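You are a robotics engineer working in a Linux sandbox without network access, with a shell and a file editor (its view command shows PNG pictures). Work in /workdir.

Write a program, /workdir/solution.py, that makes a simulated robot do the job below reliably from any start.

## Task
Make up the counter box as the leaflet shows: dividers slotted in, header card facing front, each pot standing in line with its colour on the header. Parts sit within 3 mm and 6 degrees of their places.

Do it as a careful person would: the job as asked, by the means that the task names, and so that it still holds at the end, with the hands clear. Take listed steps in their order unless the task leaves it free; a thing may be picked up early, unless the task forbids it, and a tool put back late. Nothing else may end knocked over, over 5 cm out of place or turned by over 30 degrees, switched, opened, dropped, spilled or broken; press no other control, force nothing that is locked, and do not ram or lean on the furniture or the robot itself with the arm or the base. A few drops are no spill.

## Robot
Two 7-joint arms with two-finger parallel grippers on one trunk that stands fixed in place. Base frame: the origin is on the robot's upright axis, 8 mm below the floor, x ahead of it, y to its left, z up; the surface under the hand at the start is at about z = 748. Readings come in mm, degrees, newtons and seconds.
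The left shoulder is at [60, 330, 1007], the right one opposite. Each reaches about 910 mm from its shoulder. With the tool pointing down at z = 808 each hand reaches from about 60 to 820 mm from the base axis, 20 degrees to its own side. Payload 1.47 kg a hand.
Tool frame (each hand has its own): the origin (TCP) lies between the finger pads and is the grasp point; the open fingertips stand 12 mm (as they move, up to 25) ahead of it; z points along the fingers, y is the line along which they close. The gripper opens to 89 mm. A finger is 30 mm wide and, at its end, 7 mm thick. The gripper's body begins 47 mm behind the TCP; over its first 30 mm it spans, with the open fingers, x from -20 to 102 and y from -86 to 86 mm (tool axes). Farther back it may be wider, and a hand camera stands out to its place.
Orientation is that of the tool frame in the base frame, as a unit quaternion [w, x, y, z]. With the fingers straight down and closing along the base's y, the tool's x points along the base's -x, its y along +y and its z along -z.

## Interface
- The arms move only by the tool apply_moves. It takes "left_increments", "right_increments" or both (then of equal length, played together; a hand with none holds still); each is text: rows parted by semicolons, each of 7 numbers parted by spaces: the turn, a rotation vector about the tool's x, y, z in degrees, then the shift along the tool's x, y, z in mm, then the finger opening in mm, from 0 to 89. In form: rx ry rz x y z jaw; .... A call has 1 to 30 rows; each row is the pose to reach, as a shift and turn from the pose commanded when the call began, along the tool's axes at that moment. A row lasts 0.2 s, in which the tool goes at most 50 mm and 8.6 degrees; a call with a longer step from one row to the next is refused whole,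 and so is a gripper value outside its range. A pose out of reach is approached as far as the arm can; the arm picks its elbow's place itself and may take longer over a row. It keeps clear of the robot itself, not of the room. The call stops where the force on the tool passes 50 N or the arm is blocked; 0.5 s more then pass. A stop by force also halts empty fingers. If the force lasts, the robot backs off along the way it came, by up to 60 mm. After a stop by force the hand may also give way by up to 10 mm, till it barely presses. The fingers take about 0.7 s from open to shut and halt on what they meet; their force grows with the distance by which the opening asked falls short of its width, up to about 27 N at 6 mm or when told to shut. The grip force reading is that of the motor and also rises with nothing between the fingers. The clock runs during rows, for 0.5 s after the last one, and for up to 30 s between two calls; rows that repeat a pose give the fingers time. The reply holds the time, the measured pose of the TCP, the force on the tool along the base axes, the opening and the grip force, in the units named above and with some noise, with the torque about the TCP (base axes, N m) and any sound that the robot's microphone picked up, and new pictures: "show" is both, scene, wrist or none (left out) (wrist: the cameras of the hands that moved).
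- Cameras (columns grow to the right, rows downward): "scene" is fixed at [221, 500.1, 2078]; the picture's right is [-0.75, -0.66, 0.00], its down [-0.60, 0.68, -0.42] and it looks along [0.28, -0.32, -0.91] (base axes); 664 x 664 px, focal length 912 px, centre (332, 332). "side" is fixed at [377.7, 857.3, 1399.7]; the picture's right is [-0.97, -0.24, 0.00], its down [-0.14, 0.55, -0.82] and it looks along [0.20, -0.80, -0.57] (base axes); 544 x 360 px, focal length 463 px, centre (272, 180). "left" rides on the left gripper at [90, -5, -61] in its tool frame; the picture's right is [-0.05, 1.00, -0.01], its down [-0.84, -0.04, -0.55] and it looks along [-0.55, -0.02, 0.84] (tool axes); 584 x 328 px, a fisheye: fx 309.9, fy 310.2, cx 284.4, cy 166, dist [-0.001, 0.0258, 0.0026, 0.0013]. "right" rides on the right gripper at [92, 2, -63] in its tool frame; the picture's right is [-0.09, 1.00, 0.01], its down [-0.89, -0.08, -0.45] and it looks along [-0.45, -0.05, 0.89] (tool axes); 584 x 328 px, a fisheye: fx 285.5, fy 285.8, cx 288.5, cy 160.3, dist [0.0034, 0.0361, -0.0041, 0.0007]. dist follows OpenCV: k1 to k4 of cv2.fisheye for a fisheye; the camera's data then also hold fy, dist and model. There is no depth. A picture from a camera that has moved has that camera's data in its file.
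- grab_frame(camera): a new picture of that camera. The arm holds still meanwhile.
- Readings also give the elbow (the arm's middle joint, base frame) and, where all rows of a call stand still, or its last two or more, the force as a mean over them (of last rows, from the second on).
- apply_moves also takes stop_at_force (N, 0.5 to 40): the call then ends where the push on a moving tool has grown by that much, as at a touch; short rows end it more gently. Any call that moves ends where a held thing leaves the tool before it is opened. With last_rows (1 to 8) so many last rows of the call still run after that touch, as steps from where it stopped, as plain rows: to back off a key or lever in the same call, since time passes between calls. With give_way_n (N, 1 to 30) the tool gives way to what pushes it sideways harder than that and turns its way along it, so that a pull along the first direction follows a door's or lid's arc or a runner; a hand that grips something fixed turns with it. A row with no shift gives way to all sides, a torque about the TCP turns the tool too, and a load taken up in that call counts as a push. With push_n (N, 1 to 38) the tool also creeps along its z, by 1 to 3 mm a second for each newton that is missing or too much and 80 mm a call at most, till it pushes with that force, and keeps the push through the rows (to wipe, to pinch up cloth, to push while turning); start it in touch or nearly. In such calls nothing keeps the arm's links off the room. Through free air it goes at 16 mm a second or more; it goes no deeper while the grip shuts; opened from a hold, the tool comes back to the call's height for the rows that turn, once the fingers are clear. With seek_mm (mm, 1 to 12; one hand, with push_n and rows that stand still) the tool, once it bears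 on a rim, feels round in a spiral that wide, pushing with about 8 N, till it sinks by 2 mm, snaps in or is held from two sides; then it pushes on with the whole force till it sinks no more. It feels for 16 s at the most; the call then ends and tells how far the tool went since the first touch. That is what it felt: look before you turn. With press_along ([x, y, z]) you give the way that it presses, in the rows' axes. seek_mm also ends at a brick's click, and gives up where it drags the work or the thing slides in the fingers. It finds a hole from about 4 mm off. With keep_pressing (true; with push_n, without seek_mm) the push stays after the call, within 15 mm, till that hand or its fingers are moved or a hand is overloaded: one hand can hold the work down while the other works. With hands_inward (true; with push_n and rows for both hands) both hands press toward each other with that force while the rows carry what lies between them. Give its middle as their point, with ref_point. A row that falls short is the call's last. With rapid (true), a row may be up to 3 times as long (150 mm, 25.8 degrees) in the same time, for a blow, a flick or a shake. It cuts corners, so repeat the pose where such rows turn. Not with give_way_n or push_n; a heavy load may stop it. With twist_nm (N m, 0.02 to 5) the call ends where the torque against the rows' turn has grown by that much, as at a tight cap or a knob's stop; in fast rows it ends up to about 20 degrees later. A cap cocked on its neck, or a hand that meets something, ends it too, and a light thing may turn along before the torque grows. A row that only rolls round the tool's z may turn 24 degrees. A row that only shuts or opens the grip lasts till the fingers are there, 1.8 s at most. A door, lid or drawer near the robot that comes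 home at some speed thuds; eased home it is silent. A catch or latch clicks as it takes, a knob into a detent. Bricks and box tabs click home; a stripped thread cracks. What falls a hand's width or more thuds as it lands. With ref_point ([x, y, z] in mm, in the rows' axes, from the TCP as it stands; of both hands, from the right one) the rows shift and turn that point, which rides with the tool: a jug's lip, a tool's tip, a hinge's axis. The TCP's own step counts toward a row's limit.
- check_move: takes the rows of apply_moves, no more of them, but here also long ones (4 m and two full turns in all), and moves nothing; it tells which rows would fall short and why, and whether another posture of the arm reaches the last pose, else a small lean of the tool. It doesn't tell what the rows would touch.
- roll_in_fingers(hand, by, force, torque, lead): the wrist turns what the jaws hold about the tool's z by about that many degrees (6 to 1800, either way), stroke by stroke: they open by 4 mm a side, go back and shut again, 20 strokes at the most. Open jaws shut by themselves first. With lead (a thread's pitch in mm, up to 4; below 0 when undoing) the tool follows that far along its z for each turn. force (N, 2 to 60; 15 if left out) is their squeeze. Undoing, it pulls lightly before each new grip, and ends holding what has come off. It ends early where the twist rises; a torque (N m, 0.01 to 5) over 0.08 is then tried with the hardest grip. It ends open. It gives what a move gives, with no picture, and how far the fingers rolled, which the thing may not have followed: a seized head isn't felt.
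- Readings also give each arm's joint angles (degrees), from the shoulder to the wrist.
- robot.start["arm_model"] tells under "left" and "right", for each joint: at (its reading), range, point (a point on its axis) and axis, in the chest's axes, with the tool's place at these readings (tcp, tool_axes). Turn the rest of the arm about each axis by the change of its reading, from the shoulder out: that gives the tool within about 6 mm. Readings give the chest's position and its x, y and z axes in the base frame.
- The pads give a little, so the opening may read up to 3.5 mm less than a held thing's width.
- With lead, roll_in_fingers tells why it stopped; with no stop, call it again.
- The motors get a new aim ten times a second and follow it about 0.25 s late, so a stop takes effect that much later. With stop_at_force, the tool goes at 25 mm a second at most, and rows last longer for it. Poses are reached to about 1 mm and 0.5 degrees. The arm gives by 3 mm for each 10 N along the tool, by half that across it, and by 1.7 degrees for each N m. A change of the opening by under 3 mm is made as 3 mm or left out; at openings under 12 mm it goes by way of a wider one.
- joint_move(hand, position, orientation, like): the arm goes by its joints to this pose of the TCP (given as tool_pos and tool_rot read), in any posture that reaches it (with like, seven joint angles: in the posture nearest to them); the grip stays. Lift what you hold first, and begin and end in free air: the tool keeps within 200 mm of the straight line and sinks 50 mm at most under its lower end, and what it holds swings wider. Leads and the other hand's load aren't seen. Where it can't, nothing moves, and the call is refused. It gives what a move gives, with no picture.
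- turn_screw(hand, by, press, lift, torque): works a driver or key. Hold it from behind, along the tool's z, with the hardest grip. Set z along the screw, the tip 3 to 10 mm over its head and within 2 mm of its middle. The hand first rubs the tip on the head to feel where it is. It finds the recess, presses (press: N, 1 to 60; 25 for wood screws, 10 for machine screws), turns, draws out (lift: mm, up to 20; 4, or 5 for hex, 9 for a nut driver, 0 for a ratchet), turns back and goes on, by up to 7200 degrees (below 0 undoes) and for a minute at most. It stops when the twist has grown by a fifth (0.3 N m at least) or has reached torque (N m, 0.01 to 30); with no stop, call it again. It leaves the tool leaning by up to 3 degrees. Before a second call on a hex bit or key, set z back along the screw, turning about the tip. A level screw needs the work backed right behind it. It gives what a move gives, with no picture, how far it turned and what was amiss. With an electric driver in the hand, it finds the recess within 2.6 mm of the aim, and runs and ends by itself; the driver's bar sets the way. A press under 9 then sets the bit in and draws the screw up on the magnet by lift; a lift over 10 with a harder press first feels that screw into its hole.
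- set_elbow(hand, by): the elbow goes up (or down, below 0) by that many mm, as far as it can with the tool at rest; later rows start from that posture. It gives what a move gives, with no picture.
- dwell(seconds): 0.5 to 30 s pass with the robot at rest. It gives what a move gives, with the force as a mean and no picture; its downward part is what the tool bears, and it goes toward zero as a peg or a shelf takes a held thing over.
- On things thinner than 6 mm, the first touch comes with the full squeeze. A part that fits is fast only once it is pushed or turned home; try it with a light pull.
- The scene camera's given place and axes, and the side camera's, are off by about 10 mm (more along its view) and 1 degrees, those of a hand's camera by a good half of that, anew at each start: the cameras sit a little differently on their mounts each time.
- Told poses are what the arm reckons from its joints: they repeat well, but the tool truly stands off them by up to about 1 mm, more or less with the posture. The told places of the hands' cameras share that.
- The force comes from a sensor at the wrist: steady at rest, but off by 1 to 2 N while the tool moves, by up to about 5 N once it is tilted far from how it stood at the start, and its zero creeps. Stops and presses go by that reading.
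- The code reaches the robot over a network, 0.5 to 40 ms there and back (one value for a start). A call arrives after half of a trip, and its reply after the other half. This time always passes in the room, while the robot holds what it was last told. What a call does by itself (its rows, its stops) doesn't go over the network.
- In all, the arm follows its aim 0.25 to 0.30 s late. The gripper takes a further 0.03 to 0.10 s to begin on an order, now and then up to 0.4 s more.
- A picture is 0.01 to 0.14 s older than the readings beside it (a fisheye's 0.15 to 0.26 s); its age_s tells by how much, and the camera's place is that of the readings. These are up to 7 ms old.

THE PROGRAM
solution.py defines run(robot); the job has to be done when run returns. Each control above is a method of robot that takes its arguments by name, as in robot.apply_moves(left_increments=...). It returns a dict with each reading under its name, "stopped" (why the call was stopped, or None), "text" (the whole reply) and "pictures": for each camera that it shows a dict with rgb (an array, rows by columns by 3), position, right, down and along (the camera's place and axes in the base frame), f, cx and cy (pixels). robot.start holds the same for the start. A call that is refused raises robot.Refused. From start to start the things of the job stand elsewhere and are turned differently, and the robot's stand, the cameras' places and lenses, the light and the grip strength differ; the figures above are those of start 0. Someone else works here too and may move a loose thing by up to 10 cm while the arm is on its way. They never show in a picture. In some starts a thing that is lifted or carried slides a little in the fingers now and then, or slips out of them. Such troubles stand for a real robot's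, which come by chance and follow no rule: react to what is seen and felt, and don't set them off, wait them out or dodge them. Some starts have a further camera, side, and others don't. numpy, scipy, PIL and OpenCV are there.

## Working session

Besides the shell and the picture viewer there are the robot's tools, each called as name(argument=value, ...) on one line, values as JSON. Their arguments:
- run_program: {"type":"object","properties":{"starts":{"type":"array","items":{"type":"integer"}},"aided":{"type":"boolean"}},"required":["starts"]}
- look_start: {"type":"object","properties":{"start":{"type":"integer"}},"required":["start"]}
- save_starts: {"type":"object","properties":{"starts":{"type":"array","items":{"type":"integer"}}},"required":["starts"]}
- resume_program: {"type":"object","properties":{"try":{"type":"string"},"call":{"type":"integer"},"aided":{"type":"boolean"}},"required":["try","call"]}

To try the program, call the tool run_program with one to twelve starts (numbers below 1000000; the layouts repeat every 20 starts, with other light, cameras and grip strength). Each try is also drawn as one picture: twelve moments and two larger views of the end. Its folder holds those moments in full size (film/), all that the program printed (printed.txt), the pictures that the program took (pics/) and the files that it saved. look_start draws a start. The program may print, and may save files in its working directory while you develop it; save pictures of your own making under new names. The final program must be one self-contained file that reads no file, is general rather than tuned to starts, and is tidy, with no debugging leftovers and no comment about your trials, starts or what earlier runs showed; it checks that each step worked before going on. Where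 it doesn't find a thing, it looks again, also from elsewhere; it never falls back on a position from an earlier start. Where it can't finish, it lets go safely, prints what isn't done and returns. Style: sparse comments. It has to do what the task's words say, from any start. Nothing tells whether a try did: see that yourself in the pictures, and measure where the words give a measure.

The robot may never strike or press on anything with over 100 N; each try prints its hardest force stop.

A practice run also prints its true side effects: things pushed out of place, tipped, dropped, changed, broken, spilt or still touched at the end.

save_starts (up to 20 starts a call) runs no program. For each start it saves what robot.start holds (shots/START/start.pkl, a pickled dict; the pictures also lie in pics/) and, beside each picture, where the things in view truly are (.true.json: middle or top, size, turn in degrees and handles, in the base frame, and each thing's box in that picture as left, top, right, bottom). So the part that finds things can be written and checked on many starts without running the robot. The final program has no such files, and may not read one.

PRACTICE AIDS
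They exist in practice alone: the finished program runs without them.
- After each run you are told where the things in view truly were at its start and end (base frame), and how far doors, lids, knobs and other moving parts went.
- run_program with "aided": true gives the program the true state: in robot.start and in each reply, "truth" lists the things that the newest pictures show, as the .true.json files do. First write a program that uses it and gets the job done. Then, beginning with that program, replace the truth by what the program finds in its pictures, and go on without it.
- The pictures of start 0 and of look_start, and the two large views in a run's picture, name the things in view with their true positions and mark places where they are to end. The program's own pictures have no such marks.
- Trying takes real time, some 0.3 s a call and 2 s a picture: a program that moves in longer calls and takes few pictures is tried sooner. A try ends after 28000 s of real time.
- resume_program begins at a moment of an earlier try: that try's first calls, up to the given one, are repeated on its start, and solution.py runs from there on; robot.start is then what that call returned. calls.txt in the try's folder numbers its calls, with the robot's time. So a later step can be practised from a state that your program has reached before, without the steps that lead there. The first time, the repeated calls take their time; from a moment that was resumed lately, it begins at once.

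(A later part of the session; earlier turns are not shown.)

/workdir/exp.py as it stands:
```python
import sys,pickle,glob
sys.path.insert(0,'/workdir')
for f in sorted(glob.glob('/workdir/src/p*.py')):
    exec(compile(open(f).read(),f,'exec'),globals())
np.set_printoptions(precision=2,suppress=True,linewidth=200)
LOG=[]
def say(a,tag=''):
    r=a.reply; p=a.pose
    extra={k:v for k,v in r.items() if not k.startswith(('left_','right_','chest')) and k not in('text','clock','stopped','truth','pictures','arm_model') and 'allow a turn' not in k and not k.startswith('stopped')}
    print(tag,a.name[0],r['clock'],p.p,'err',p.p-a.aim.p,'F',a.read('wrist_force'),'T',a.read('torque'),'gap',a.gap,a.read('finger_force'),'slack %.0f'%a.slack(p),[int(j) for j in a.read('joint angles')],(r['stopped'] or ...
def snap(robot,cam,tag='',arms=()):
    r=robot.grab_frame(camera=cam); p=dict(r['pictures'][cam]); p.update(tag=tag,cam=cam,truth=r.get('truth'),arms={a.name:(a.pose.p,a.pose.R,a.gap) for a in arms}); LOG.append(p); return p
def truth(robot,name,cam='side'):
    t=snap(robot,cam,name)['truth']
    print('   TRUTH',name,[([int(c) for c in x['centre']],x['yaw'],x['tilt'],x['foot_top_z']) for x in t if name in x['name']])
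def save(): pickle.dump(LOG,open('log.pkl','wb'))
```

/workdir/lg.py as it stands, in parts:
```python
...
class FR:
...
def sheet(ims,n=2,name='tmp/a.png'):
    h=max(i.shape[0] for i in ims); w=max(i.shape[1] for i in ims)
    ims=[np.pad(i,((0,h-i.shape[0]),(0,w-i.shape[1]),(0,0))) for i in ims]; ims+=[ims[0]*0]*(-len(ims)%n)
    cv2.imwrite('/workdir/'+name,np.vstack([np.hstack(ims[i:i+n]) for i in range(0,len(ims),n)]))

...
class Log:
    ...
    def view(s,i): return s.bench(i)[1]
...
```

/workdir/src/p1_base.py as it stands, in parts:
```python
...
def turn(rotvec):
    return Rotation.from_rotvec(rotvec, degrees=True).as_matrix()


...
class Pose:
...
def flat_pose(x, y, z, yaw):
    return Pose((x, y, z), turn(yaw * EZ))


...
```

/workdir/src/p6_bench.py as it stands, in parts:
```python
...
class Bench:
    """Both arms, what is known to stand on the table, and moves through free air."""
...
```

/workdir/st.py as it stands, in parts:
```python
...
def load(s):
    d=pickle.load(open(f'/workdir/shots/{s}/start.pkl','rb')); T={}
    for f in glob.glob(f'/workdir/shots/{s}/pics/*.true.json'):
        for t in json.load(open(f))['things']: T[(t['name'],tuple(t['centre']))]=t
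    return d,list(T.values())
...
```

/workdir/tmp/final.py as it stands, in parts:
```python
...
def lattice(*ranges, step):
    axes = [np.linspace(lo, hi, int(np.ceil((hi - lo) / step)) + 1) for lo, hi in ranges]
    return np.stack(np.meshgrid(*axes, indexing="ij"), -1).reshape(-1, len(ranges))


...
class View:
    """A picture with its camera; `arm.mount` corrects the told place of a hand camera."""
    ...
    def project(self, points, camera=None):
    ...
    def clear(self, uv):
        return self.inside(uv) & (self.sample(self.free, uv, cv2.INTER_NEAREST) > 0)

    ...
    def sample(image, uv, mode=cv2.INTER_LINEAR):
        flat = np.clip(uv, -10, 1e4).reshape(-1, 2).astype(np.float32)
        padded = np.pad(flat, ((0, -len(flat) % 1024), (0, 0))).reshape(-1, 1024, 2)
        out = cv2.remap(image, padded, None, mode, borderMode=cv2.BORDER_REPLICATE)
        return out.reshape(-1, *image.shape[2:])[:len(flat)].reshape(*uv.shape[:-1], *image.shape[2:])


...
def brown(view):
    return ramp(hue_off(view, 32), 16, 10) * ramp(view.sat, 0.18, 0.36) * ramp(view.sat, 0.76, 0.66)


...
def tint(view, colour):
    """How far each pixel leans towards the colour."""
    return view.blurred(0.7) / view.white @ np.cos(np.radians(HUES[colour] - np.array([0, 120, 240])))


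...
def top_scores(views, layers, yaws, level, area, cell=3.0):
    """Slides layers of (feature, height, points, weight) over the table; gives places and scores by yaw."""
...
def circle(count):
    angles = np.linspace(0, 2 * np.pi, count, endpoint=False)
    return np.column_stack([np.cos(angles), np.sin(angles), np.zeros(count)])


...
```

View /workdir/tmp/a.png

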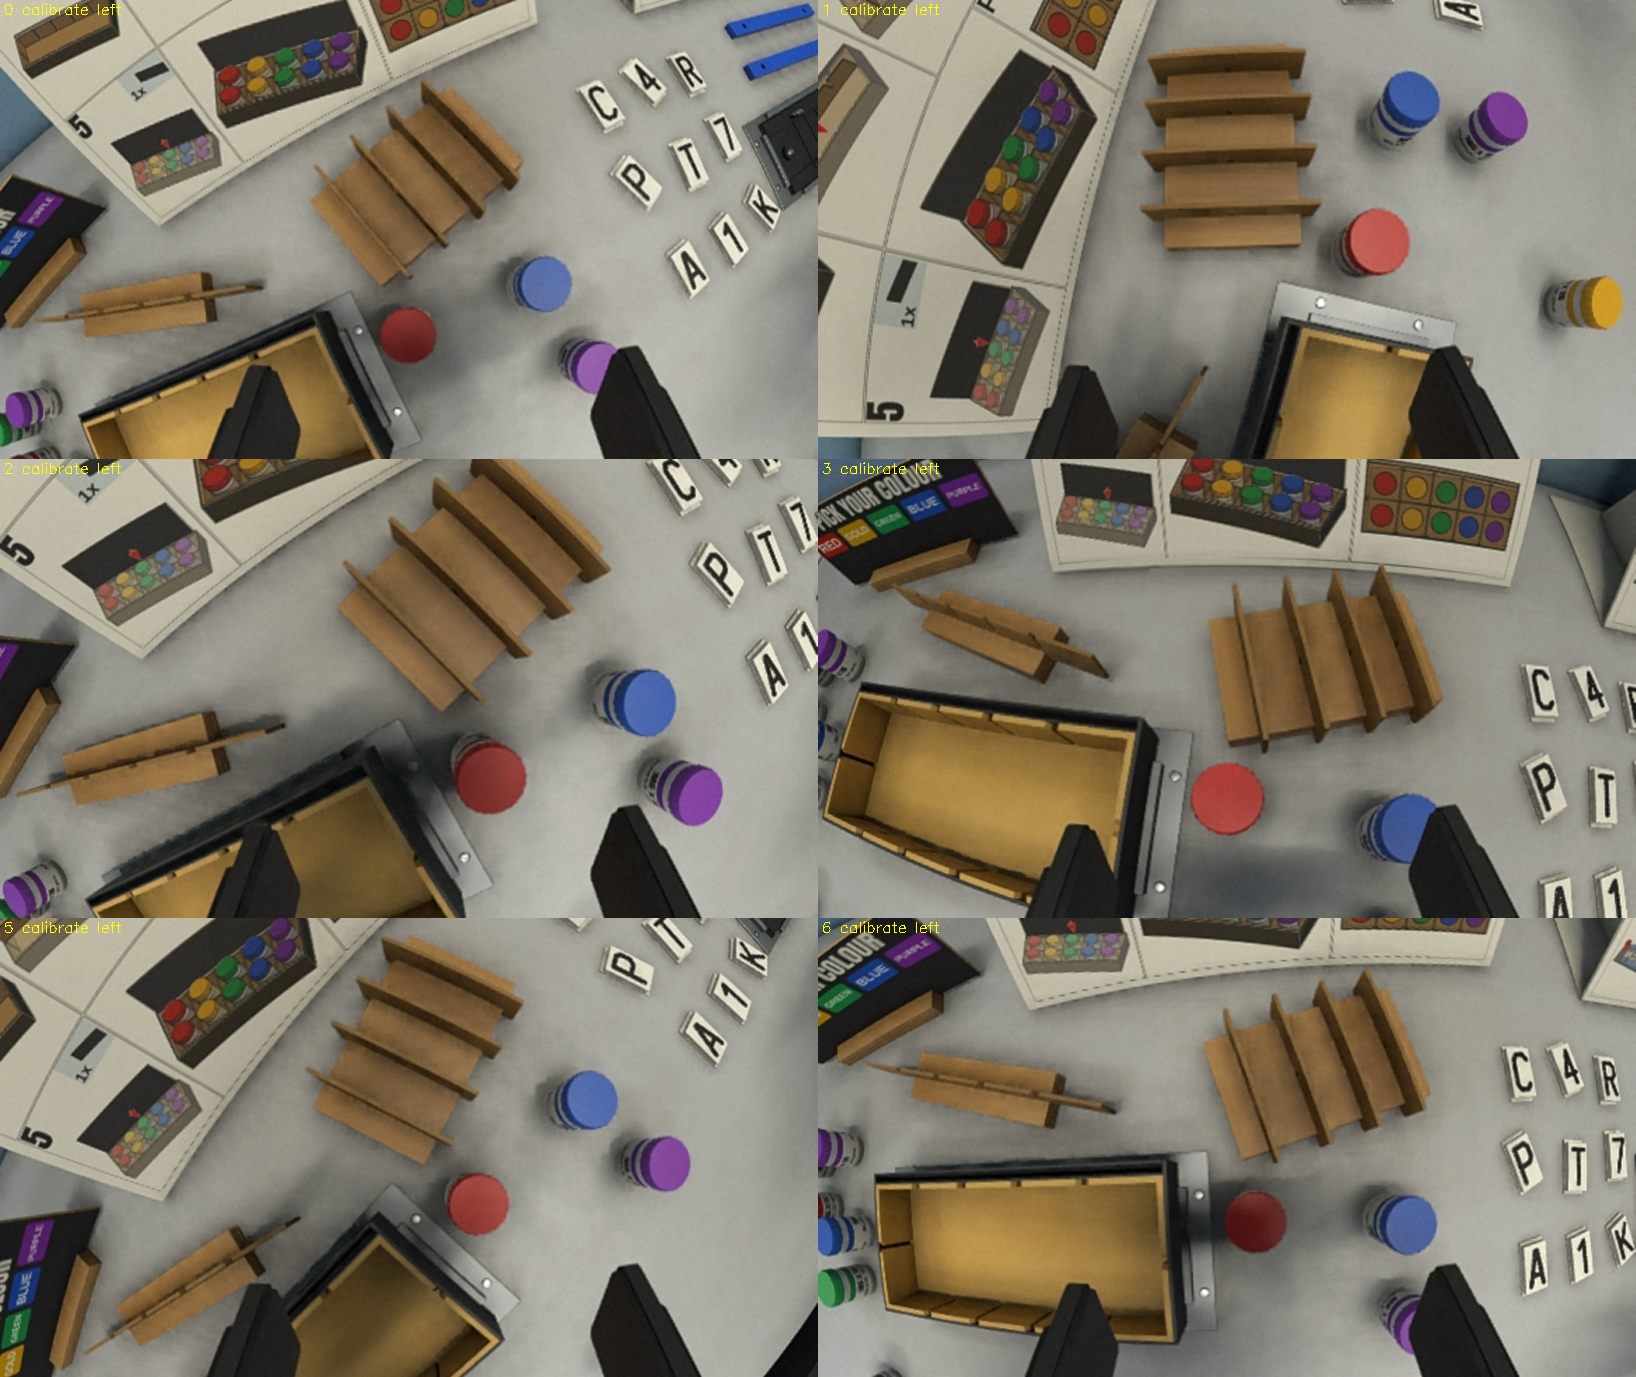

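save_starts(starts=[111,201,202,203,204,205,206,207,208,209,210,211,212,213,214,215,216,217,218,219])

```text
shots/111: start.pkl, pics/000_scene.true.json, pics/000_right.true.json, pics/000_left.true.json, pics/000_side.true.json
shots/201: start.pkl, pics/000_scene.true.json, pics/000_right.true.json, pics/000_left.true.json, pics/000_side.true.json
shots/202: start.pkl, pics/000_scene.true.json, pics/000_right.true.json, pics/000_left.true.json, pics/000_side.true.json
shots/203: start.pkl, pics/000_scene.true.json, pics/000_right.true.json, pics/000_left.true.json, pics/000_side.true.json
shots/204: start.pkl, pics/000_scene.true.json, pics/000_right.true.json, pics/000_left.true.json, pics/000_side.true.json
shots/205: start.pkl, pics/000_scene.true.json, pics/000_right.true.json, pics/000_left.true.json, pics/000_side.true.json
shots/206: start.pkl, pics/000_scene.true.json, pics/000_right.true.json, pics/000_left.true.json, pics/000_side.true.json
shots/207: start.pkl, pics/000_scene.true.json, pics/000_right.true.json, pics/000_left.true.json, pics/000_side.true.json
shots/208: start.pkl, pics/000_scene.true.json, pics/000_right.true.json, pics/000_left.true.json, pics/000_side.true.json
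shots/209: start.pkl, pics/000_scene.true.json, pics/000_right.true.json, pics/000_left.true.json, pics/000_side.true.json
shots/210: start.pkl, pics/000_scene.true.json, pics/000_right.true.json, pics/000_left.true.json, pics/000_side.true.json
shots/211: start.pkl, pics/000_scene.true.json, pics/000_right.true.json, pics/000_left.true.json, pics/000_side.true.json
shots/212: start.pkl, pics/000_scene.true.json, pics/000_right.true.json, pics/000_left.true.json, pics/000_side.true.json
shots/213: start.pkl, pics/000_scene.true.json, pics/000_right.true.json, pics/000_left.true.json, pics/000_side.true.json
shots/214: start.pkl, pics/000_scene.true.json, pics/000_right.true.json, pics/000_left.true.json, pics/000_side.true.json
shots/215: start.pkl, pics/000_scene.true.json, pics/000_right.true.json, pics/000_left.true.json, pics/000_side.true.json
shots/216: start.pkl, pics/000_scene.true.json, pics/000_right.true.json, pics/000_left.true.json, pics/000_side.true.json
shots/217: start.pkl, pics/000_scene.true.json, pics/000_right.true.json, pics/000_left.true.json, pics/000_side.true.json
shots/218: start.pkl, pics/000_scene.true.json, pics/000_right.true.json, pics/000_left.true.json, pics/000_side.true.json
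shots/219: start.pkl, pics/000_scene.true.json, pics/000_right.true.json, pics/000_left.true.json, pics/000_side.true.json
```

```bash
cd /workdir && cat st.py; ls shots | tr '\n' ' '; python - <<'E'
import pickle
B=pickle.load(open('tmp/boxes.pkl','rb')); print(B[11])
E
```

```text
from exp import *
import json
def load(s):
    d=pickle.load(open(f'/workdir/shots/{s}/start.pkl','rb')); T={}
    for f in glob.glob(f'/workdir/shots/{s}/pics/*.true.json'):
        for t in json.load(open(f))['things']: T[(t['name'],tuple(t['centre']))]=t
    return d,list(T.values())
if __name__=='__main__':
    S={}
    for s in range(20):
        d,T=load(s)
        for cam,p in d['pictures'].items():
            v=View(p)
            def add(k,X):
                uv=v.project(np.array([X],float))
                if v.inside(uv)[0]:
                    S.setdefault(k,[]).append([v.sample(i,uv,cv2.INTER_NEAREST)[0] for i in (v.hue,v.sat,v.value)])
            for t in T:
                c=np.array(t['centre'])
                if cam in('left','right'):
                  if 'pot' in t['name']: add(t['name'],c+[0,0,29])
                  if 'long' in t['name']:
                    e=turn(t['yaw']*EZ)
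                    add('long',c+e@[110,0,5]); add('rack',c+e@[0,12,-7]); add('floor',c+[-120,0,-19]); add('table',c+[-280,0,-25])
                  if 'head' in t['name']:
                    e=turn(t['yaw']*EZ); add('black',c+e@[0,0,-25])
                    for k in range(5): add(f'patch{k}',c+e@[53*(k-2),0,20])
    for k,v in S.items():
        v=np.array(v); v[:,0]=(v[:,0]+30)%360-30
        print(k,len(v),*[np.percentile(v[:,i],[5,20,50,80,95]).round(2) for i in range(3)])
0 1 10 11 111 12 13 14 15 16 17 18 19 2 201 202 203 204 205 206 207 208 209 210 211 212 213 214 215 216 217 218 219 3 4 5 6 7 8 9 (np.float64(638.203071087316), np.float64(-20.37792121143681), 785.3, np.float64(-5.135016743164376))
```

save_starts(starts=[220,221,222,223,224,225,226,227,228,229,230,231,232,233,234,235,236,237,238,239])

```text
shots/220: start.pkl, pics/000_scene.true.json, pics/000_right.true.json, pics/000_left.true.json, pics/000_side.true.json
shots/221: start.pkl, pics/000_scene.true.json, pics/000_right.true.json, pics/000_left.true.json, pics/000_side.true.json
shots/222: start.pkl, pics/000_scene.true.json, pics/000_right.true.json, pics/000_left.true.json, pics/000_side.true.json
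shots/223: start.pkl, pics/000_scene.true.json, pics/000_right.true.json, pics/000_left.true.json, pics/000_side.true.json
shots/224: start.pkl, pics/000_scene.true.json, pics/000_right.true.json, pics/000_left.true.json, pics/000_side.true.json
shots/225: start.pkl, pics/000_scene.true.json, pics/000_right.true.json, pics/000_left.true.json, pics/000_side.true.json
shots/226: start.pkl, pics/000_scene.true.json, pics/000_right.true.json, pics/000_left.true.json, pics/000_side.true.json
shots/227: start.pkl, pics/000_scene.true.json, pics/000_right.true.json, pics/000_left.true.json, pics/000_side.true.json
shots/228: start.pkl, pics/000_scene.true.json, pics/000_right.true.json, pics/000_left.true.json, pics/000_side.true.json
shots/229: start.pkl, pics/000_scene.true.json, pics/000_right.true.json, pics/000_left.true.json, pics/000_side.true.json
shots/230: start.pkl, pics/000_scene.true.json, pics/000_right.true.json, pics/000_left.true.json, pics/000_side.true.json
shots/231: start.pkl, pics/000_scene.true.json, pics/000_right.true.json, pics/000_left.true.json, pics/000_side.true.json
shots/232: start.pkl, pics/000_scene.true.json, pics/000_right.true.json, pics/000_left.true.json, pics/000_side.true.json
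shots/233: start.pkl, pics/000_scene.true.json, pics/000_right.true.json, pics/000_left.true.json, pics/000_side.true.json
shots/234: start.pkl, pics/000_scene.true.json, pics/000_right.true.json, pics/000_left.true.json, pics/000_side.true.json
shots/235: start.pkl, pics/000_scene.true.json, pics/000_right.true.json, pics/000_left.true.json, pics/000_side.true.json
shots/236: start.pkl, pics/000_scene.true.json, pics/000_right.true.json, pics/000_left.true.json, pics/000_side.true.json
shots/237: start.pkl, pics/000_scene.true.json, pics/000_right.true.json, pics/000_left.true.json, pics/000_side.true.json
shots/238: start.pkl, pics/000_scene.true.json, pics/000_right.true.json, pics/000_left.true.json, pics/000_side.true.json
shots/239: start.pkl, pics/000_scene.true.json, pics/000_right.true.json, pics/000_left.true.json, pics/000_side.true.json
```

save_starts(starts=[240,241,242,243,244,245,246,247,248,249,250,251,252,253,254,255,256,257,258,259])

```text
shots/240: start.pkl, pics/000_scene.true.json, pics/000_right.true.json, pics/000_left.true.json, pics/000_side.true.json
shots/241: start.pkl, pics/000_scene.true.json, pics/000_right.true.json, pics/000_left.true.json, pics/000_side.true.json
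shots/242: start.pkl, pics/000_scene.true.json, pics/000_right.true.json, pics/000_left.true.json, pics/000_side.true.json
shots/243: start.pkl, pics/000_scene.true.json, pics/000_right.true.json, pics/000_left.true.json, pics/000_side.true.json
shots/244: start.pkl, pics/000_scene.true.json, pics/000_right.true.json, pics/000_left.true.json, pics/000_side.true.json
shots/245: start.pkl, pics/000_scene.true.json, pics/000_right.true.json, pics/000_left.true.json, pics/000_side.true.json
shots/246: start.pkl, pics/000_scene.true.json, pics/000_right.true.json, pics/000_left.true.json, pics/000_side.true.json
shots/247: start.pkl, pics/000_scene.true.json, pics/000_right.true.json, pics/000_left.true.json, pics/000_side.true.json
shots/248: start.pkl, pics/000_scene.true.json, pics/000_right.true.json, pics/000_left.true.json, pics/000_side.true.json
shots/249: start.pkl, pics/000_scene.true.json, pics/000_right.true.json, pics/000_left.true.json, pics/000_side.true.json
shots/250: start.pkl, pics/000_scene.true.json, pics/000_right.true.json, pics/000_left.true.json, pics/000_side.true.json
shots/251: start.pkl, pics/000_scene.true.json, pics/000_right.true.json, pics/000_left.true.json, pics/000_side.true.json
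shots/252: start.pkl, pics/000_scene.true.json, pics/000_right.true.json, pics/000_left.true.json, pics/000_side.true.json
shots/253: start.pkl, pics/000_scene.true.json, pics/000_right.true.json, pics/000_left.true.json, pics/000_side.true.json
shots/254: start.pkl, pics/000_scene.true.json, pics/000_right.true.json, pics/000_left.true.json, pics/000_side.true.json
shots/255: start.pkl, pics/000_scene.true.json, pics/000_right.true.json, pics/000_left.true.json, pics/000_side.true.json
shots/256: start.pkl, pics/000_scene.true.json, pics/000_right.true.json, pics/000_left.true.json, pics/000_side.true.json
shots/257: start.pkl, pics/000_scene.true.json, pics/000_right.true.json, pics/000_left.true.json, pics/000_side.true.json
shots/258: start.pkl, pics/000_scene.true.json, pics/000_right.true.json, pics/000_left.true.json, pics/000_side.true.json
shots/259: start.pkl, pics/000_scene.true.json, pics/000_right.true.json, pics/000_left.true.json, pics/000_side.true.json
```

save_starts(starts=[260,261,262,263,264,265,266,267,268,269,270,271,272,273,274,275,276,277,278,279])

```text
shots/260: start.pkl, pics/000_scene.true.json, pics/000_right.true.json, pics/000_left.true.json, pics/000_side.true.json
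shots/261: start.pkl, pics/000_scene.true.json, pics/000_right.true.json, pics/000_left.true.json, pics/000_side.true.json
shots/262: start.pkl, pics/000_scene.true.json, pics/000_right.true.json, pics/000_left.true.json, pics/000_side.true.json
shots/263: start.pkl, pics/000_scene.true.json, pics/000_right.true.json, pics/000_left.true.json, pics/000_side.true.json
shots/264: start.pkl, pics/000_scene.true.json, pics/000_right.true.json, pics/000_left.true.json, pics/000_side.true.json
shots/265: start.pkl, pics/000_scene.true.json, pics/000_right.true.json, pics/000_left.true.json, pics/000_side.true.json
shots/266: start.pkl, pics/000_scene.true.json, pics/000_right.true.json, pics/000_left.true.json, pics/000_side.true.json
shots/267: start.pkl, pics/000_scene.true.json, pics/000_right.true.json, pics/000_left.true.json, pics/000_side.true.json
shots/268: start.pkl, pics/000_scene.true.json, pics/000_right.true.json, pics/000_left.true.json, pics/000_side.true.json
shots/269: start.pkl, pics/000_scene.true.json, pics/000_right.true.json, pics/000_left.true.json, pics/000_side.true.json
shots/270: start.pkl, pics/000_scene.true.json, pics/000_right.true.json, pics/000_left.true.json, pics/000_side.true.json
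shots/271: start.pkl, pics/000_scene.true.json, pics/000_right.true.json, pics/000_left.true.json, pics/000_side.true.json
shots/272: start.pkl, pics/000_scene.true.json, pics/000_right.true.json, pics/000_left.true.json, pics/000_side.true.json
shots/273: start.pkl, pics/000_scene.true.json, pics/000_right.true.json, pics/000_left.true.json, pics/000_side.true.json
shots/274: start.pkl, pics/000_scene.true.json, pics/000_right.true.json, pics/000_left.true.json, pics/000_side.true.json
shots/275: start.pkl, pics/000_scene.true.json, pics/000_right.true.json, pics/000_left.true.json, pics/000_side.true.json
shots/276: start.pkl, pics/000_scene.true.json, pics/000_right.true.json, pics/000_left.true.json, pics/000_side.true.json
shots/277: start.pkl, pics/000_scene.true.json, pics/000_right.true.json, pics/000_left.true.json, pics/000_side.true.json
shots/278: start.pkl, pics/000_scene.true.json, pics/000_right.true.json, pics/000_left.true.json, pics/000_side.true.json
shots/279: start.pkl, pics/000_scene.true.json, pics/000_right.true.json, pics/000_left.true.json, pics/000_side.true.json
```

```bash
cd /workdir && cat > t23.py <<'E'
"""colours over many starts"""
from lg import *
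import os
B=pickle.load(open('tmp/boxes.pkl','rb'))
ST=sorted(int(s) for s in os.listdir('shots') if os.path.exists(f'shots/{s}/start.pkl') and glob.glob(f'shots/{s}/pics/*.true.json'))
def setup(s):
    d,T=load(s); b=Bench(FR(d)); A={a.name:a for a in b.arms}
    V={n:View(p,A.get(n)) for n,p in d['pictures'].items()}
    table=np.median([t['centre'][2] for t in T if 'pot' in t['name']])-29
    return b,V,T,flat_pose(*B[s%20][:2],table+RIM,B[s%20][3])
if __name__=='__main__':
  S={}; print(len(ST))
  for s in ST:
    b,V,T,box=setup(s)
    for cam in('left','right'):
        v=V[cam]
        def add(k,X):
            uv=v.project(np.array(X,float)); uv=uv[v.clear(uv)]
            if len(uv)>len(X)/3:
                h,sa,va=[v.sample(i,uv,cv2.INTER_NEAREST) for i in (v.hue,v.sat,v.value)]
                S.setdefault(k,[]).append([np.median((h+30)%360-30),np.median(sa),np.median(va),s])
        add('floor',box(lattice((-20,20),(-90,90),(-DEPTH,-DEPTH),step=10)))
        add('rim',box(np.vstack([lattice((x,x),(-120,120),(0,0),step=7) for x in(-52.5,52.5)])))
        for t in T:
            c=np.array(t['centre']); P=Pose(c,turn(t['yaw']*EZ))
            if 'pot' in t['name']: add(t['name'],c+[0,0,29]+7*circle(6))
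            if 'long' in t['name']: add('long',P(lattice((-70,70),(-10,10),(-7,-7),step=7)))
            if 'short' in t['name']: add('short',P(lattice((-35,35),(-10,10),(-7,-7),step=7)))
            if 'head' in t['name']: add('black',P(lattice((-120,120),(0,0),(-35,-15),step=7)))
  for k,v in S.items():
    v=np.array(v); print(k[:8].ljust(8),len(v),*[np.percentile(v[:,i],[0,3,25,50,75,97,100]).round(2 if i==1 else 0) for i in range(3)])
  v=np.array(S['floor']); print(v[v[:,3]==111]); print(v[np.argsort(v[:,1])][[0,1,2,3,-4,-3,-2,-1]]); print(v[np.argsort(v[:,0])][[0,1,2,3,-4,-3,-2,-1]])
  pickle.dump(S,open('tmp/cols.pkl','wb'))
E
python t23.py
```

```text
100
floor    187 [27. 29. 32. 34. 36. 38. 39.] [0.35 0.41 0.46 0.49 0.51 0.54 0.6 ] [ 76. 105. 161. 178. 190. 218. 233.]
rim      186 [ 26.  27.  30.  32.  35.  38. 210.] [0.07 0.14 0.39 0.45 0.49 0.61 0.66] [ 31.  35.  86. 113. 136. 172. 205.]
long     142 [25. 27. 29. 31. 33. 34. 36.] [0.39 0.44 0.51 0.54 0.57 0.61 0.66] [ 72.  79.  96. 109. 132. 169. 192.]
short    654 [24. 26. 29. 30. 32. 34. 35.] [0.32 0.49 0.53 0.55 0.58 0.63 0.65] [ 27.  69.  89. 109. 129. 158. 180.]
black    152 [ 18.  97. 219. 227. 240. 262. 275.] [0.02 0.03 0.06 0.07 0.09 0.23 0.52] [20. 23. 27. 31. 34. 44. 95.]
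red bolt 339 [-11.  -8.  -2.   1.   5.  39. 246.] [0.01 0.15 0.72 0.76 0.79 0.84 0.87] [ 31. 105. 158. 177. 196. 230. 254.]
gold bol 309 [ 33.  37.  39.  41.  43.  45. 131.] [0.02 0.23 0.69 0.74 0.78 0.85 0.87] [114. 132. 172. 196. 216. 244. 274.]
green bo 299 [ 35. 128. 135. 139. 142. 153. 222.] [0.02 0.07 0.57 0.66 0.7  0.76 0.8 ] [ 33.  89. 123. 137. 149. 174. 187.]
blue bol 331 [110. 216. 219. 221. 223. 226. 230.] [0.02 0.11 0.7  0.73 0.76 0.8  0.83] [ 30. 121. 152. 168. 185. 218. 239.]
purple b 320 [ -6. 189. 275. 278. 280. 284. 289.] [0.04 0.23 0.57 0.61 0.64 0.68 0.7 ] [ 32.  95. 135. 150. 165. 201. 219.]
[[ 37.96   0.6  179.78 111.  ]
 [ 35.73   0.51 192.93 111.  ]]
[[ 32.8    0.35 126.45 279.  ]
 [ 28.34   0.36 141.49 223.  ]
 [ 38.09   0.36 106.9  271.  ]
 [ 38.4    0.4  157.55 235.  ]
 [ 32.37   0.54 161.5  273.  ]
 [ 37.07   0.55 187.21 276.  ]
 [ 35.06   0.55 157.58 274.  ]
 [ 37.96   0.6  179.78 111.  ]]
[[ 26.83   0.41 212.86 212.  ]
 [ 27.29   0.49 219.13 220.  ]
 [ 28.13   0.41 198.7  258.  ]
 [ 28.29   0.48 147.35 249.  ]
 [ 38.4    0.4  157.55 235.  ]
 [ 38.61   0.45 206.61 202.  ]
 [ 38.91   0.51 175.18 225.  ]
 [ 39.1    0.47 185.75 269.  ]]
```

```bash
cd /workdir && cat > t24.py <<'E'
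from t23 import *
R=[]
for s in ST:
    b,V,T,box=setup(s); row=[s]
    for views in (list(V.values()),[V[k] for k in V if k!='side']):
        yaws=np.arange(-40,41,4); places,sc=top_scores(views,BOX_LAYERS,yaws,TABLE_GUESS+RIM,WORK_AREA); m=sc.max(0); near=np.linalg.norm(places-box.p[:2],axis=-1)<50
        row+=[m[near].max(),m[~near].max(),np.linalg.norm(places[near][m[near].argmax()]-box.p[:2])]
    R.append(row)
R=np.array(R); print(np.percentile(R[:,1:],[0,5,50,95,100],axis=0)); print(R[np.argsort(np.minimum(R[:,1]-R[:,2],R[:,4]-R[:,5]))[:8]])
E
time python t24.py; python - <<'E'
from t23 import *
b,V,T,box=setup(111); ims=[]
for k in('left','right'):
    v=V[k]; print(v.white); ims+=[v.rgb[...,::-1].astype(np.uint8),np.uint8(255*np.dstack([brown(v)]*3))]
L=Log('016_start111'); v=L.view(6); print(v.white); ims+=[v.rgb[...,::-1].astype(np.uint8),np.uint8(255*np.dstack([brown(v)]*3))]
for u in((130,240),(100,270),(200,210),(55,220),(330,130),(300,140)): print(u,v.hue[u[::-1]],v.sat[u[::-1]],v.value[u[::-1]])
sheet(ims)
E
```

```text
[[ 0.35  0.3   1.11  0.34  0.31  1.18]
 [ 0.47  0.33  3.56  0.47  0.34  3.24]
 [ 0.59  0.4   9.9   0.62  0.42 11.75]
 [ 0.72  0.49 26.47  0.75  0.51 30.21]
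 [ 0.75  0.56 36.7   0.79  0.65 42.23]]
[[111.     0.35   0.36   9.34   0.34   0.36  42.23]
 [265.     0.51   0.4   27.53   0.44   0.45  27.53]
 [245.     0.47   0.44  26.42   0.51   0.48  26.42]
 [212.     0.44   0.31   6.76   0.39   0.36  25.52]
 [255.     0.47   0.34   9.91   0.44   0.39  36.74]
 [223.     0.48   0.41  36.7    0.49   0.43  42.04]
 [268.     0.43   0.33  16.     0.51   0.34  16.  ]
 [243.     0.55   0.41  10.7    0.55   0.44  14.88]]
[0.99 1.   0.96]
[1.   1.   0.92]
[1.01 1.   0.94]
(130, 240) 38.94166 0.56377715 186.83693
(100, 270) 38.512753 0.6387918 69.54213
(200, 210) 36.6754 0.5732681 137.54883
(55, 220) 35.17383 0.7236321 96.00166
(330, 130) 31.482744 0.46979502 124.032684
(300, 140) 30.069681 0.4996452 143.68243
real	0m27.578s
user	0m27.829s
sys	0m0.555s
```

View /workdir/tmp/a.png

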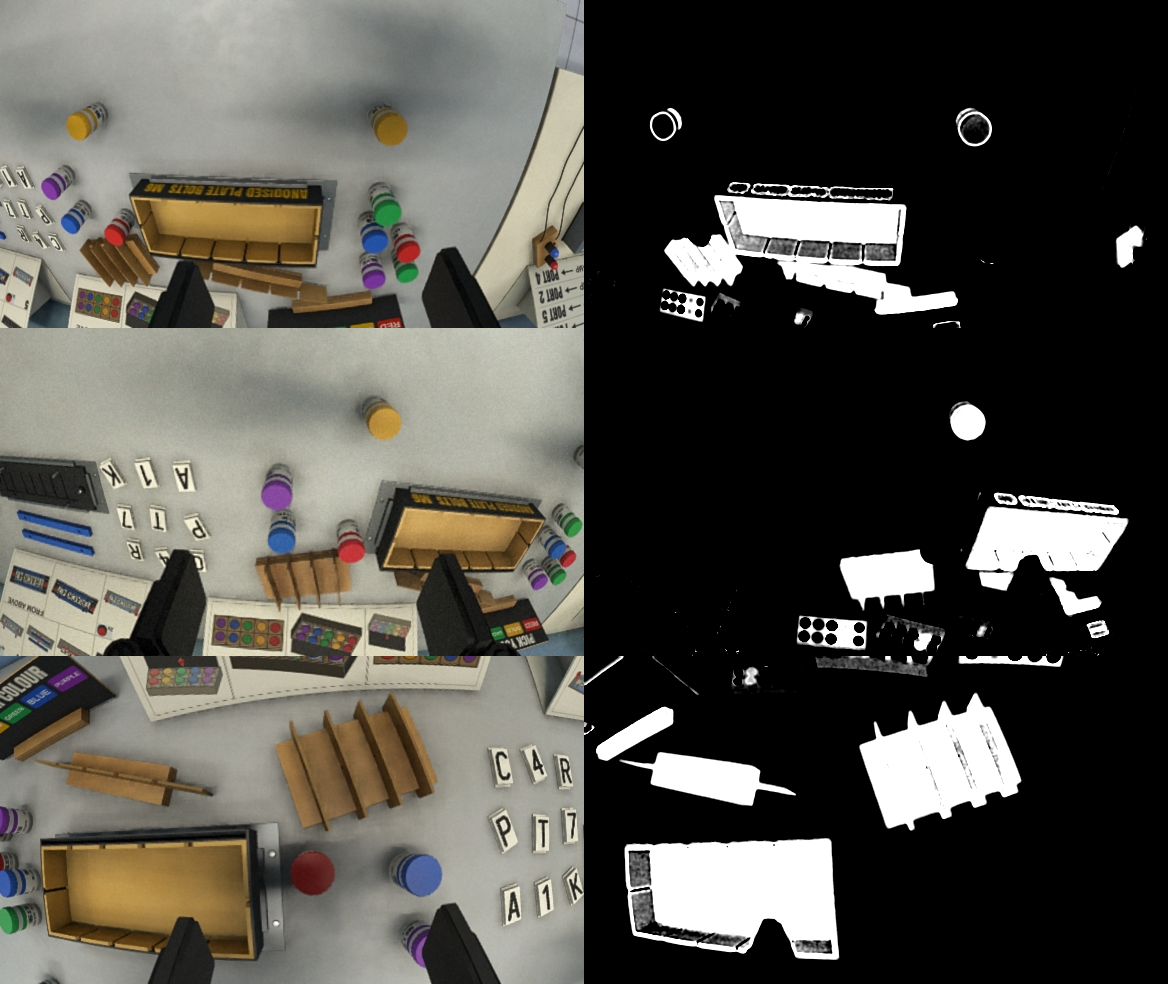

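```bash
cd /workdir && python - <<'E'
from lg import *
S={k:np.array(v) for k,v in pickle.load(open('tmp/cols.pkl','rb')).items()}
E
cat > t25.py <<'E'
from t23 import *
rows=[]
for s in ST:
    b,V,T,box=setup(s)
    for cam in('left','right'):
        v=V[cam]; r={}
        def add(k,X):
            uv=v.project(np.array(X,float)); uv=uv[v.clear(uv)]
            if len(uv)>len(X)/3:
                h,sa,va=[v.sample(i,uv,cv2.INTER_NEAREST) for i in (v.hue,v.sat,v.value)]
                if np.median(sa)>.3: r.setdefault(k,[]).append([np.median((h+30)%360-30),np.median(sa),np.median(va)])
        add('floor',box(lattice((-20,20),(-90,90),(-DEPTH,-DEPTH),step=10)))
        for t in T:
            c=np.array(t['centre']); P=Pose(c,turn(t['yaw']*EZ))
            if 'pot' in t['name']: add(t['name'].split()[0],c+[0,0,29]+7*circle(6))
            if 'short' in t['name']: add('short',P(lattice((-35,35),(-10,10),(-7,-7),step=7)))
        if all(k in r for k in('floor','gold','short','blue')): rows.append([s,*np.concatenate([np.median(r[k],0) for k in('floor','gold','short','blue')])])
R=np.array(rows); print(len(R))
P=lambda n,x:print(n,np.percentile(x,[0,3,25,50,75,97,100]).round(2))
P('gold-floor sat',R[:,5]-R[:,2]); P('gold-floor hue',R[:,4]-R[:,1]); P('gold-short sat',R[:,5]-R[:,8]); P('gold-short hue',R[:,4]-R[:,7]); P('gold-blue sat',R[:,5]-R[:,11]);P('floor-blue sat',R[:,2]-R[:,11])
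P('comb floor',R[:,5]-R[:,2]+(R[:,4]-R[:,1])/70);P('comb short',R[:,5]-R[:,8]+(R[:,4]-R[:,7])/70)
print(R[np.argsort(R[:,5]-R[:,2])[:5]])
E
python t25.py; grep -n -B7 "TROUBLE" runs/016_start113/out.txt runs/016_start102/out.txt | cut -d- -f3- | cut -c1-140; grep -n -B6 "TROUBLE the gold" runs/016_start103/out.txt | cut -c1-160
```

```text
170
gold-floor sat [0.01 0.13 0.22 0.26 0.29 0.34 0.37]
gold-floor hue [ 2.11  2.97  5.07  6.88  8.57 11.93 16.65]
gold-short sat [-0.05  0.04  0.15  0.18  0.21  0.27  0.3 ]
gold-short hue [ 5.73  6.54  8.5  10.42 11.99 14.25 18.38]
gold-blue sat [-0.21 -0.09 -0.02  0.01  0.04  0.13  0.31]
floor-blue sat [-0.37 -0.31 -0.28 -0.25 -0.22 -0.09  0.  ]
comb floor [0.08 0.21 0.3  0.35 0.4  0.48 0.54]
comb short [0.04 0.17 0.28 0.33 0.37 0.44 0.5 ]
[[241.    34.69   0.48 152.45  39.73   0.49 156.15  32.81   0.54 103.96 221.54   0.57 136.4 ]
 [216.    32.89   0.5  184.42  39.74   0.57 178.15  28.54   0.57 138.1  220.55   0.78 205.84]
 [111.    35.73   0.51 192.93  38.71   0.62 189.92  29.39   0.5  126.92 218.45   0.71 175.34]
 [ 17.    31.1    0.49 180.73  40.38   0.61 193.74  29.47   0.56 119.39 220.99   0.66 164.33]
 [209.    32.02   0.53 150.82  38.12   0.66 183.01  29.93   0.62 110.68 220.14   0.77 147.1 ]]
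   pic 42 put r call 201 t 271.4 [16, 24, 12, 101, -14, 47, 44]
      in hand [ 0.96 -0.71 -0.28] [-0.   0.3  0. ]
      lock right (124, array([-0.61,  0.25, -0.66]), array([ 0.09, -0.13,  0.09]))
   lowered 0.6 r t 280.2 F [0.1, -0.1, -0.1] gap 37.2 slack 161 [17, 29, 10, 105, -17, 37, 47] stopped in row 6 (right hand): the force on t
   pic 43 put r call 211 t 282.9 [17, 24, 11, 105, -15, 42, 46]
      lock right (122, array([-0.61,  0.35, -1.08]), array([ 0.05, -0.12,  0.05]))
      placed gold pot
runs/016_start113/out.txt:118:TROUBLE the gold pot is not seen standing in its cell

   TRUE hold green bolt pot [ 0.1  0.1 -3.6] tilt 0
      in hand [ 0.11 -0.45 -3.47] [-0.   -0.04 -0.  ]
      lock left (59, array([ 0.12,  0.55, -0.14]), array([-0.05, -0.18, -0.03]))
   lowered 0.7 l t 501.5 F [-0.6, 0.4, 0.0] gap 36.8 slack 100 [20, 38, 11, 87, -7, 49, -11] stopped in row 6 (left hand): the force on the 
   pic 70 put l call 389 t 504.4 [19, 34, 12, 86, -6, 54, -12]
      lock left (67, array([-0.16,  0.37, -0.3 ]), array([-0.11, -0.19, -0.06]))
      placed green pot
runs/016_start102/out.txt:212:TROUBLE the green pot is not seen standing in its cell
262-  pot right gold pot [26.5 53. ]
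263-   pic 93 take r call 477 t 627.0 [11, 43, 16, 82, 22, 44, -78]
264-      hover [ 0.89 -0.58  0.  ]
265-   pic 94 put r call 484 t 634.5 [13, 42, 16, 77, 20, 48, -74]
266-      in hand [-12.4   -1.13   4.61] [-0.   15.93  0.  ]
267-      lock right (54, array([ 0.66, -0.4 , -0.64]), array([-0.21, -0.03, -0.03]))
268:TROUBLE the gold pot met something on its way down
```

```bash
cd /workdir && python - <<'E'
from lg import *
ims=[]
for run,i,c in(('016_start113',43,'gold'),('016_start102',70,'green'),('016_start103',94,'gold')):
    v=Log(run).view(i); print(v.white)
    ims+=[v.rgb[...,::-1].astype(np.uint8),np.uint8(np.clip(v.colour[...,::-1],0,255)),np.uint8(np.clip(np.dstack([tint(v,c)]*3)*1.5+50,0,255))]
sheet(ims,3)
E
cat t14.py t15.py t16.py; sed -n 250,262p runs/016_start103/out.txt | cut -c1-170
```

```text
[1.08 1.   1.04]
[1.01 1.   0.95]
[0.96 1.   0.97]
from lg import *
def test(run,first):
    L=Log(run)
    ids=[i for i in range(len(L)) if L.L[i]['tag'] in('overview','pictures','calibrate') and (i<20)==first][:20 if first else 12]
    if not ids: return
    V=[L.view(i) for i in ids]; b,_=L.bench(ids[-1]+1 if first else ids[0]); T={}
    for v in V: T.update({(t['name'],tuple(t['centre'])):t for t in v.truth})
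    others=[b.box]+[t for t in b.things if t.blocks is not POT]; t0=time.time(); o=[]
    for c in HUES:
        P=list(itertools.islice(find_pots(V,c,b.box.pose,b.area,others),2))
        if len(P)<2: o.append(f'MISSING {c}')
        for p in P:
            t=min([t for t in T.values() if c in t['name']],key=lambda t:np.linalg.norm(p(29*EZ)-t['centre'])); e=np.linalg.norm(p(29*EZ)-t['centre']); tilt=np.degrees(np.arccos(p.R[2,2]))
            o.append(f'{e:.1f}'+(f"[{c} {tilt:.0f}/{t['tilt']}]" if tilt or t['tilt'] else ''))
    print(run,first,' '.join(o),round(time.time()-t0))
for r in sys.argv[2:]: test(r,sys.argv[1]=='1')
from lg import *
import io,contextlib
E={}
import os,exp
K=float(os.environ.get("K",6))
def tint2(view,colour):
    pure = np.cos(np.radians(HUES[colour] - np.array([0, 120, 240]))); image = view.blurred(0.7) / view.white + K
    return (250+3*K) * (image @ pure) / image.sum(-1)
exp.tint=tint2
for run in sys.argv[1:]:
    L=Log(run)
    end=[p for p in L.L[:-1] if p['truth'] and sum('divider' in t['name'] for t in p['truth'])==5][-1]['truth']
    S=np.array(sorted([t['centre'] for t in end if 'short' in t['name']],key=lambda c:-c[1])); b,_=L.bench(len(L)-1)
    o=np.mean([t['centre'] for t in end if 'divider' in t['name']],0); true=flat_pose(*o[:2],S[0,2]-19+DEPTH,b.arms[1].box.yaw)
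    for i in range(20,len(L)):
        p=L.L[i]
        if p['tag']=='pictures' or p['tag']=='put' and not p['hold']:
            b,v=L.bench(i)
            with contextlib.redirect_stdout(io.StringIO()): box=b.box_in(v)
            if box is v.arm.box: E.setdefault('nolock '+p['tag'],[]).append([0,0]); continue
            pots=[t for t in v.truth if 'pot' in t['name'] and t['tilt']==0 and np.all(np.abs(true.inv()(t['centre']))<(50,130,20))]
            if p['tag']=='put': pots=sorted(pots,key=lambda t:np.linalg.norm(v.tool(20*EZ)-t['centre']))[:1]
            for t in pots:
                c=true.inv()(t['centre']); cell=np.array([ROW*np.sign(c[0]),PITCH*round(c[1]/PITCH),-DEPTH])
                if p['tag']=='put': E.setdefault('true placement',[]).append((c-cell)[:2])
                s=fit_pot(v,box@Pose(cell),t['name'].split()[0],(7,7,0,0,0))
                k=p['tag']+('' if p['tag']=='put' else ' steep' if v.camera.R[2,2]<-.96 else ' slant')+(' gold' if 'gold' in t['name'] else '')
                if s: E.setdefault(k,[]).append((box.inv()(s.p)-c)[:2])
                else: E.setdefault('fail '+k,[]).append([0,0])
for k,e in sorted(E.items()): e=np.array(e); print(k,len(e),'mean',e.mean(0),'sd',e.std(0),'max',np.linalg.norm(e,axis=1).max().round(1))
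from lg import *
for run in sys.argv[1:]:
    L=Log(run); ids=[i for i in range(20,len(L)) if L.L[i]['tag'] in('overview','pictures')][:12]
    V=[L.view(i) for i in ids]; b,_=L.bench(ids[0]); P=Pots(b); P.order=list(HUES); t0=time.time()
    so=sys.stdout; sys.stdout=open('/dev/null','w'); P.find(V); sys.stdout=so
    print(run,len(P.all),sum(map(P.is_home,P.all)),round(time.time()-t0))
    for pot in P.all:
        if not P.stands(pot):
            t0=time.time(); r=plan_rescue(b,pot); rest=r and plan_rest(b,r[0],pot,r[1])[1]; print('    ',pot.name,rest and (rest.p.round(),rest.R[:,2]),round(time.time()-t0,1),'s')
      placed purple pot [-1.22  0.41  0.  ] [-0.96 -0.39 -0.  ] [-0.78 -0.19  0.  ]
      placed purple pot [-0.39  1.25  0.  ] [-0.2   0.37 -0.  ] [-0.18  0.81  0.  ]
  pot right gold pot [26.5 53. ]
   pic 90 take r call 458 t 606.1 [10, 51, 18, 67, 17, 58, -88]
      hover [ 0.86 -0.5   0.  ]
   pic 91 put r call 465 t 613.8 [12, 42, 17, 77, 20, 48, -74]
      in hand [ 4.06 -1.07  3.01] [ 0.   -2.07 -0.  ]
      lock right (54, array([ 0.54, -0.32, -0.65]), array([ 0.1 , -0.35, -0.08]))
   lowered 3.9 r t 622.7 F [0.7, 0.1, 0.7] gap 36.4 slack 77 [14, 47, 14, 78, 20, 42, -76] stopped in row 4 (right hand): the force on the tool changed by as muc
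   pic 92 put r call 475 t 625.4 [12, 42, 15, 81, 20, 46, -76]
      lock right (54, array([ 0.56, -0.48, -1.13]), array([ 0.07, -0.1 , -0.11]))
      placed gold pot [-0.77 -3.34  0.  ]
  pot right gold pot [26.5 53. ]
```

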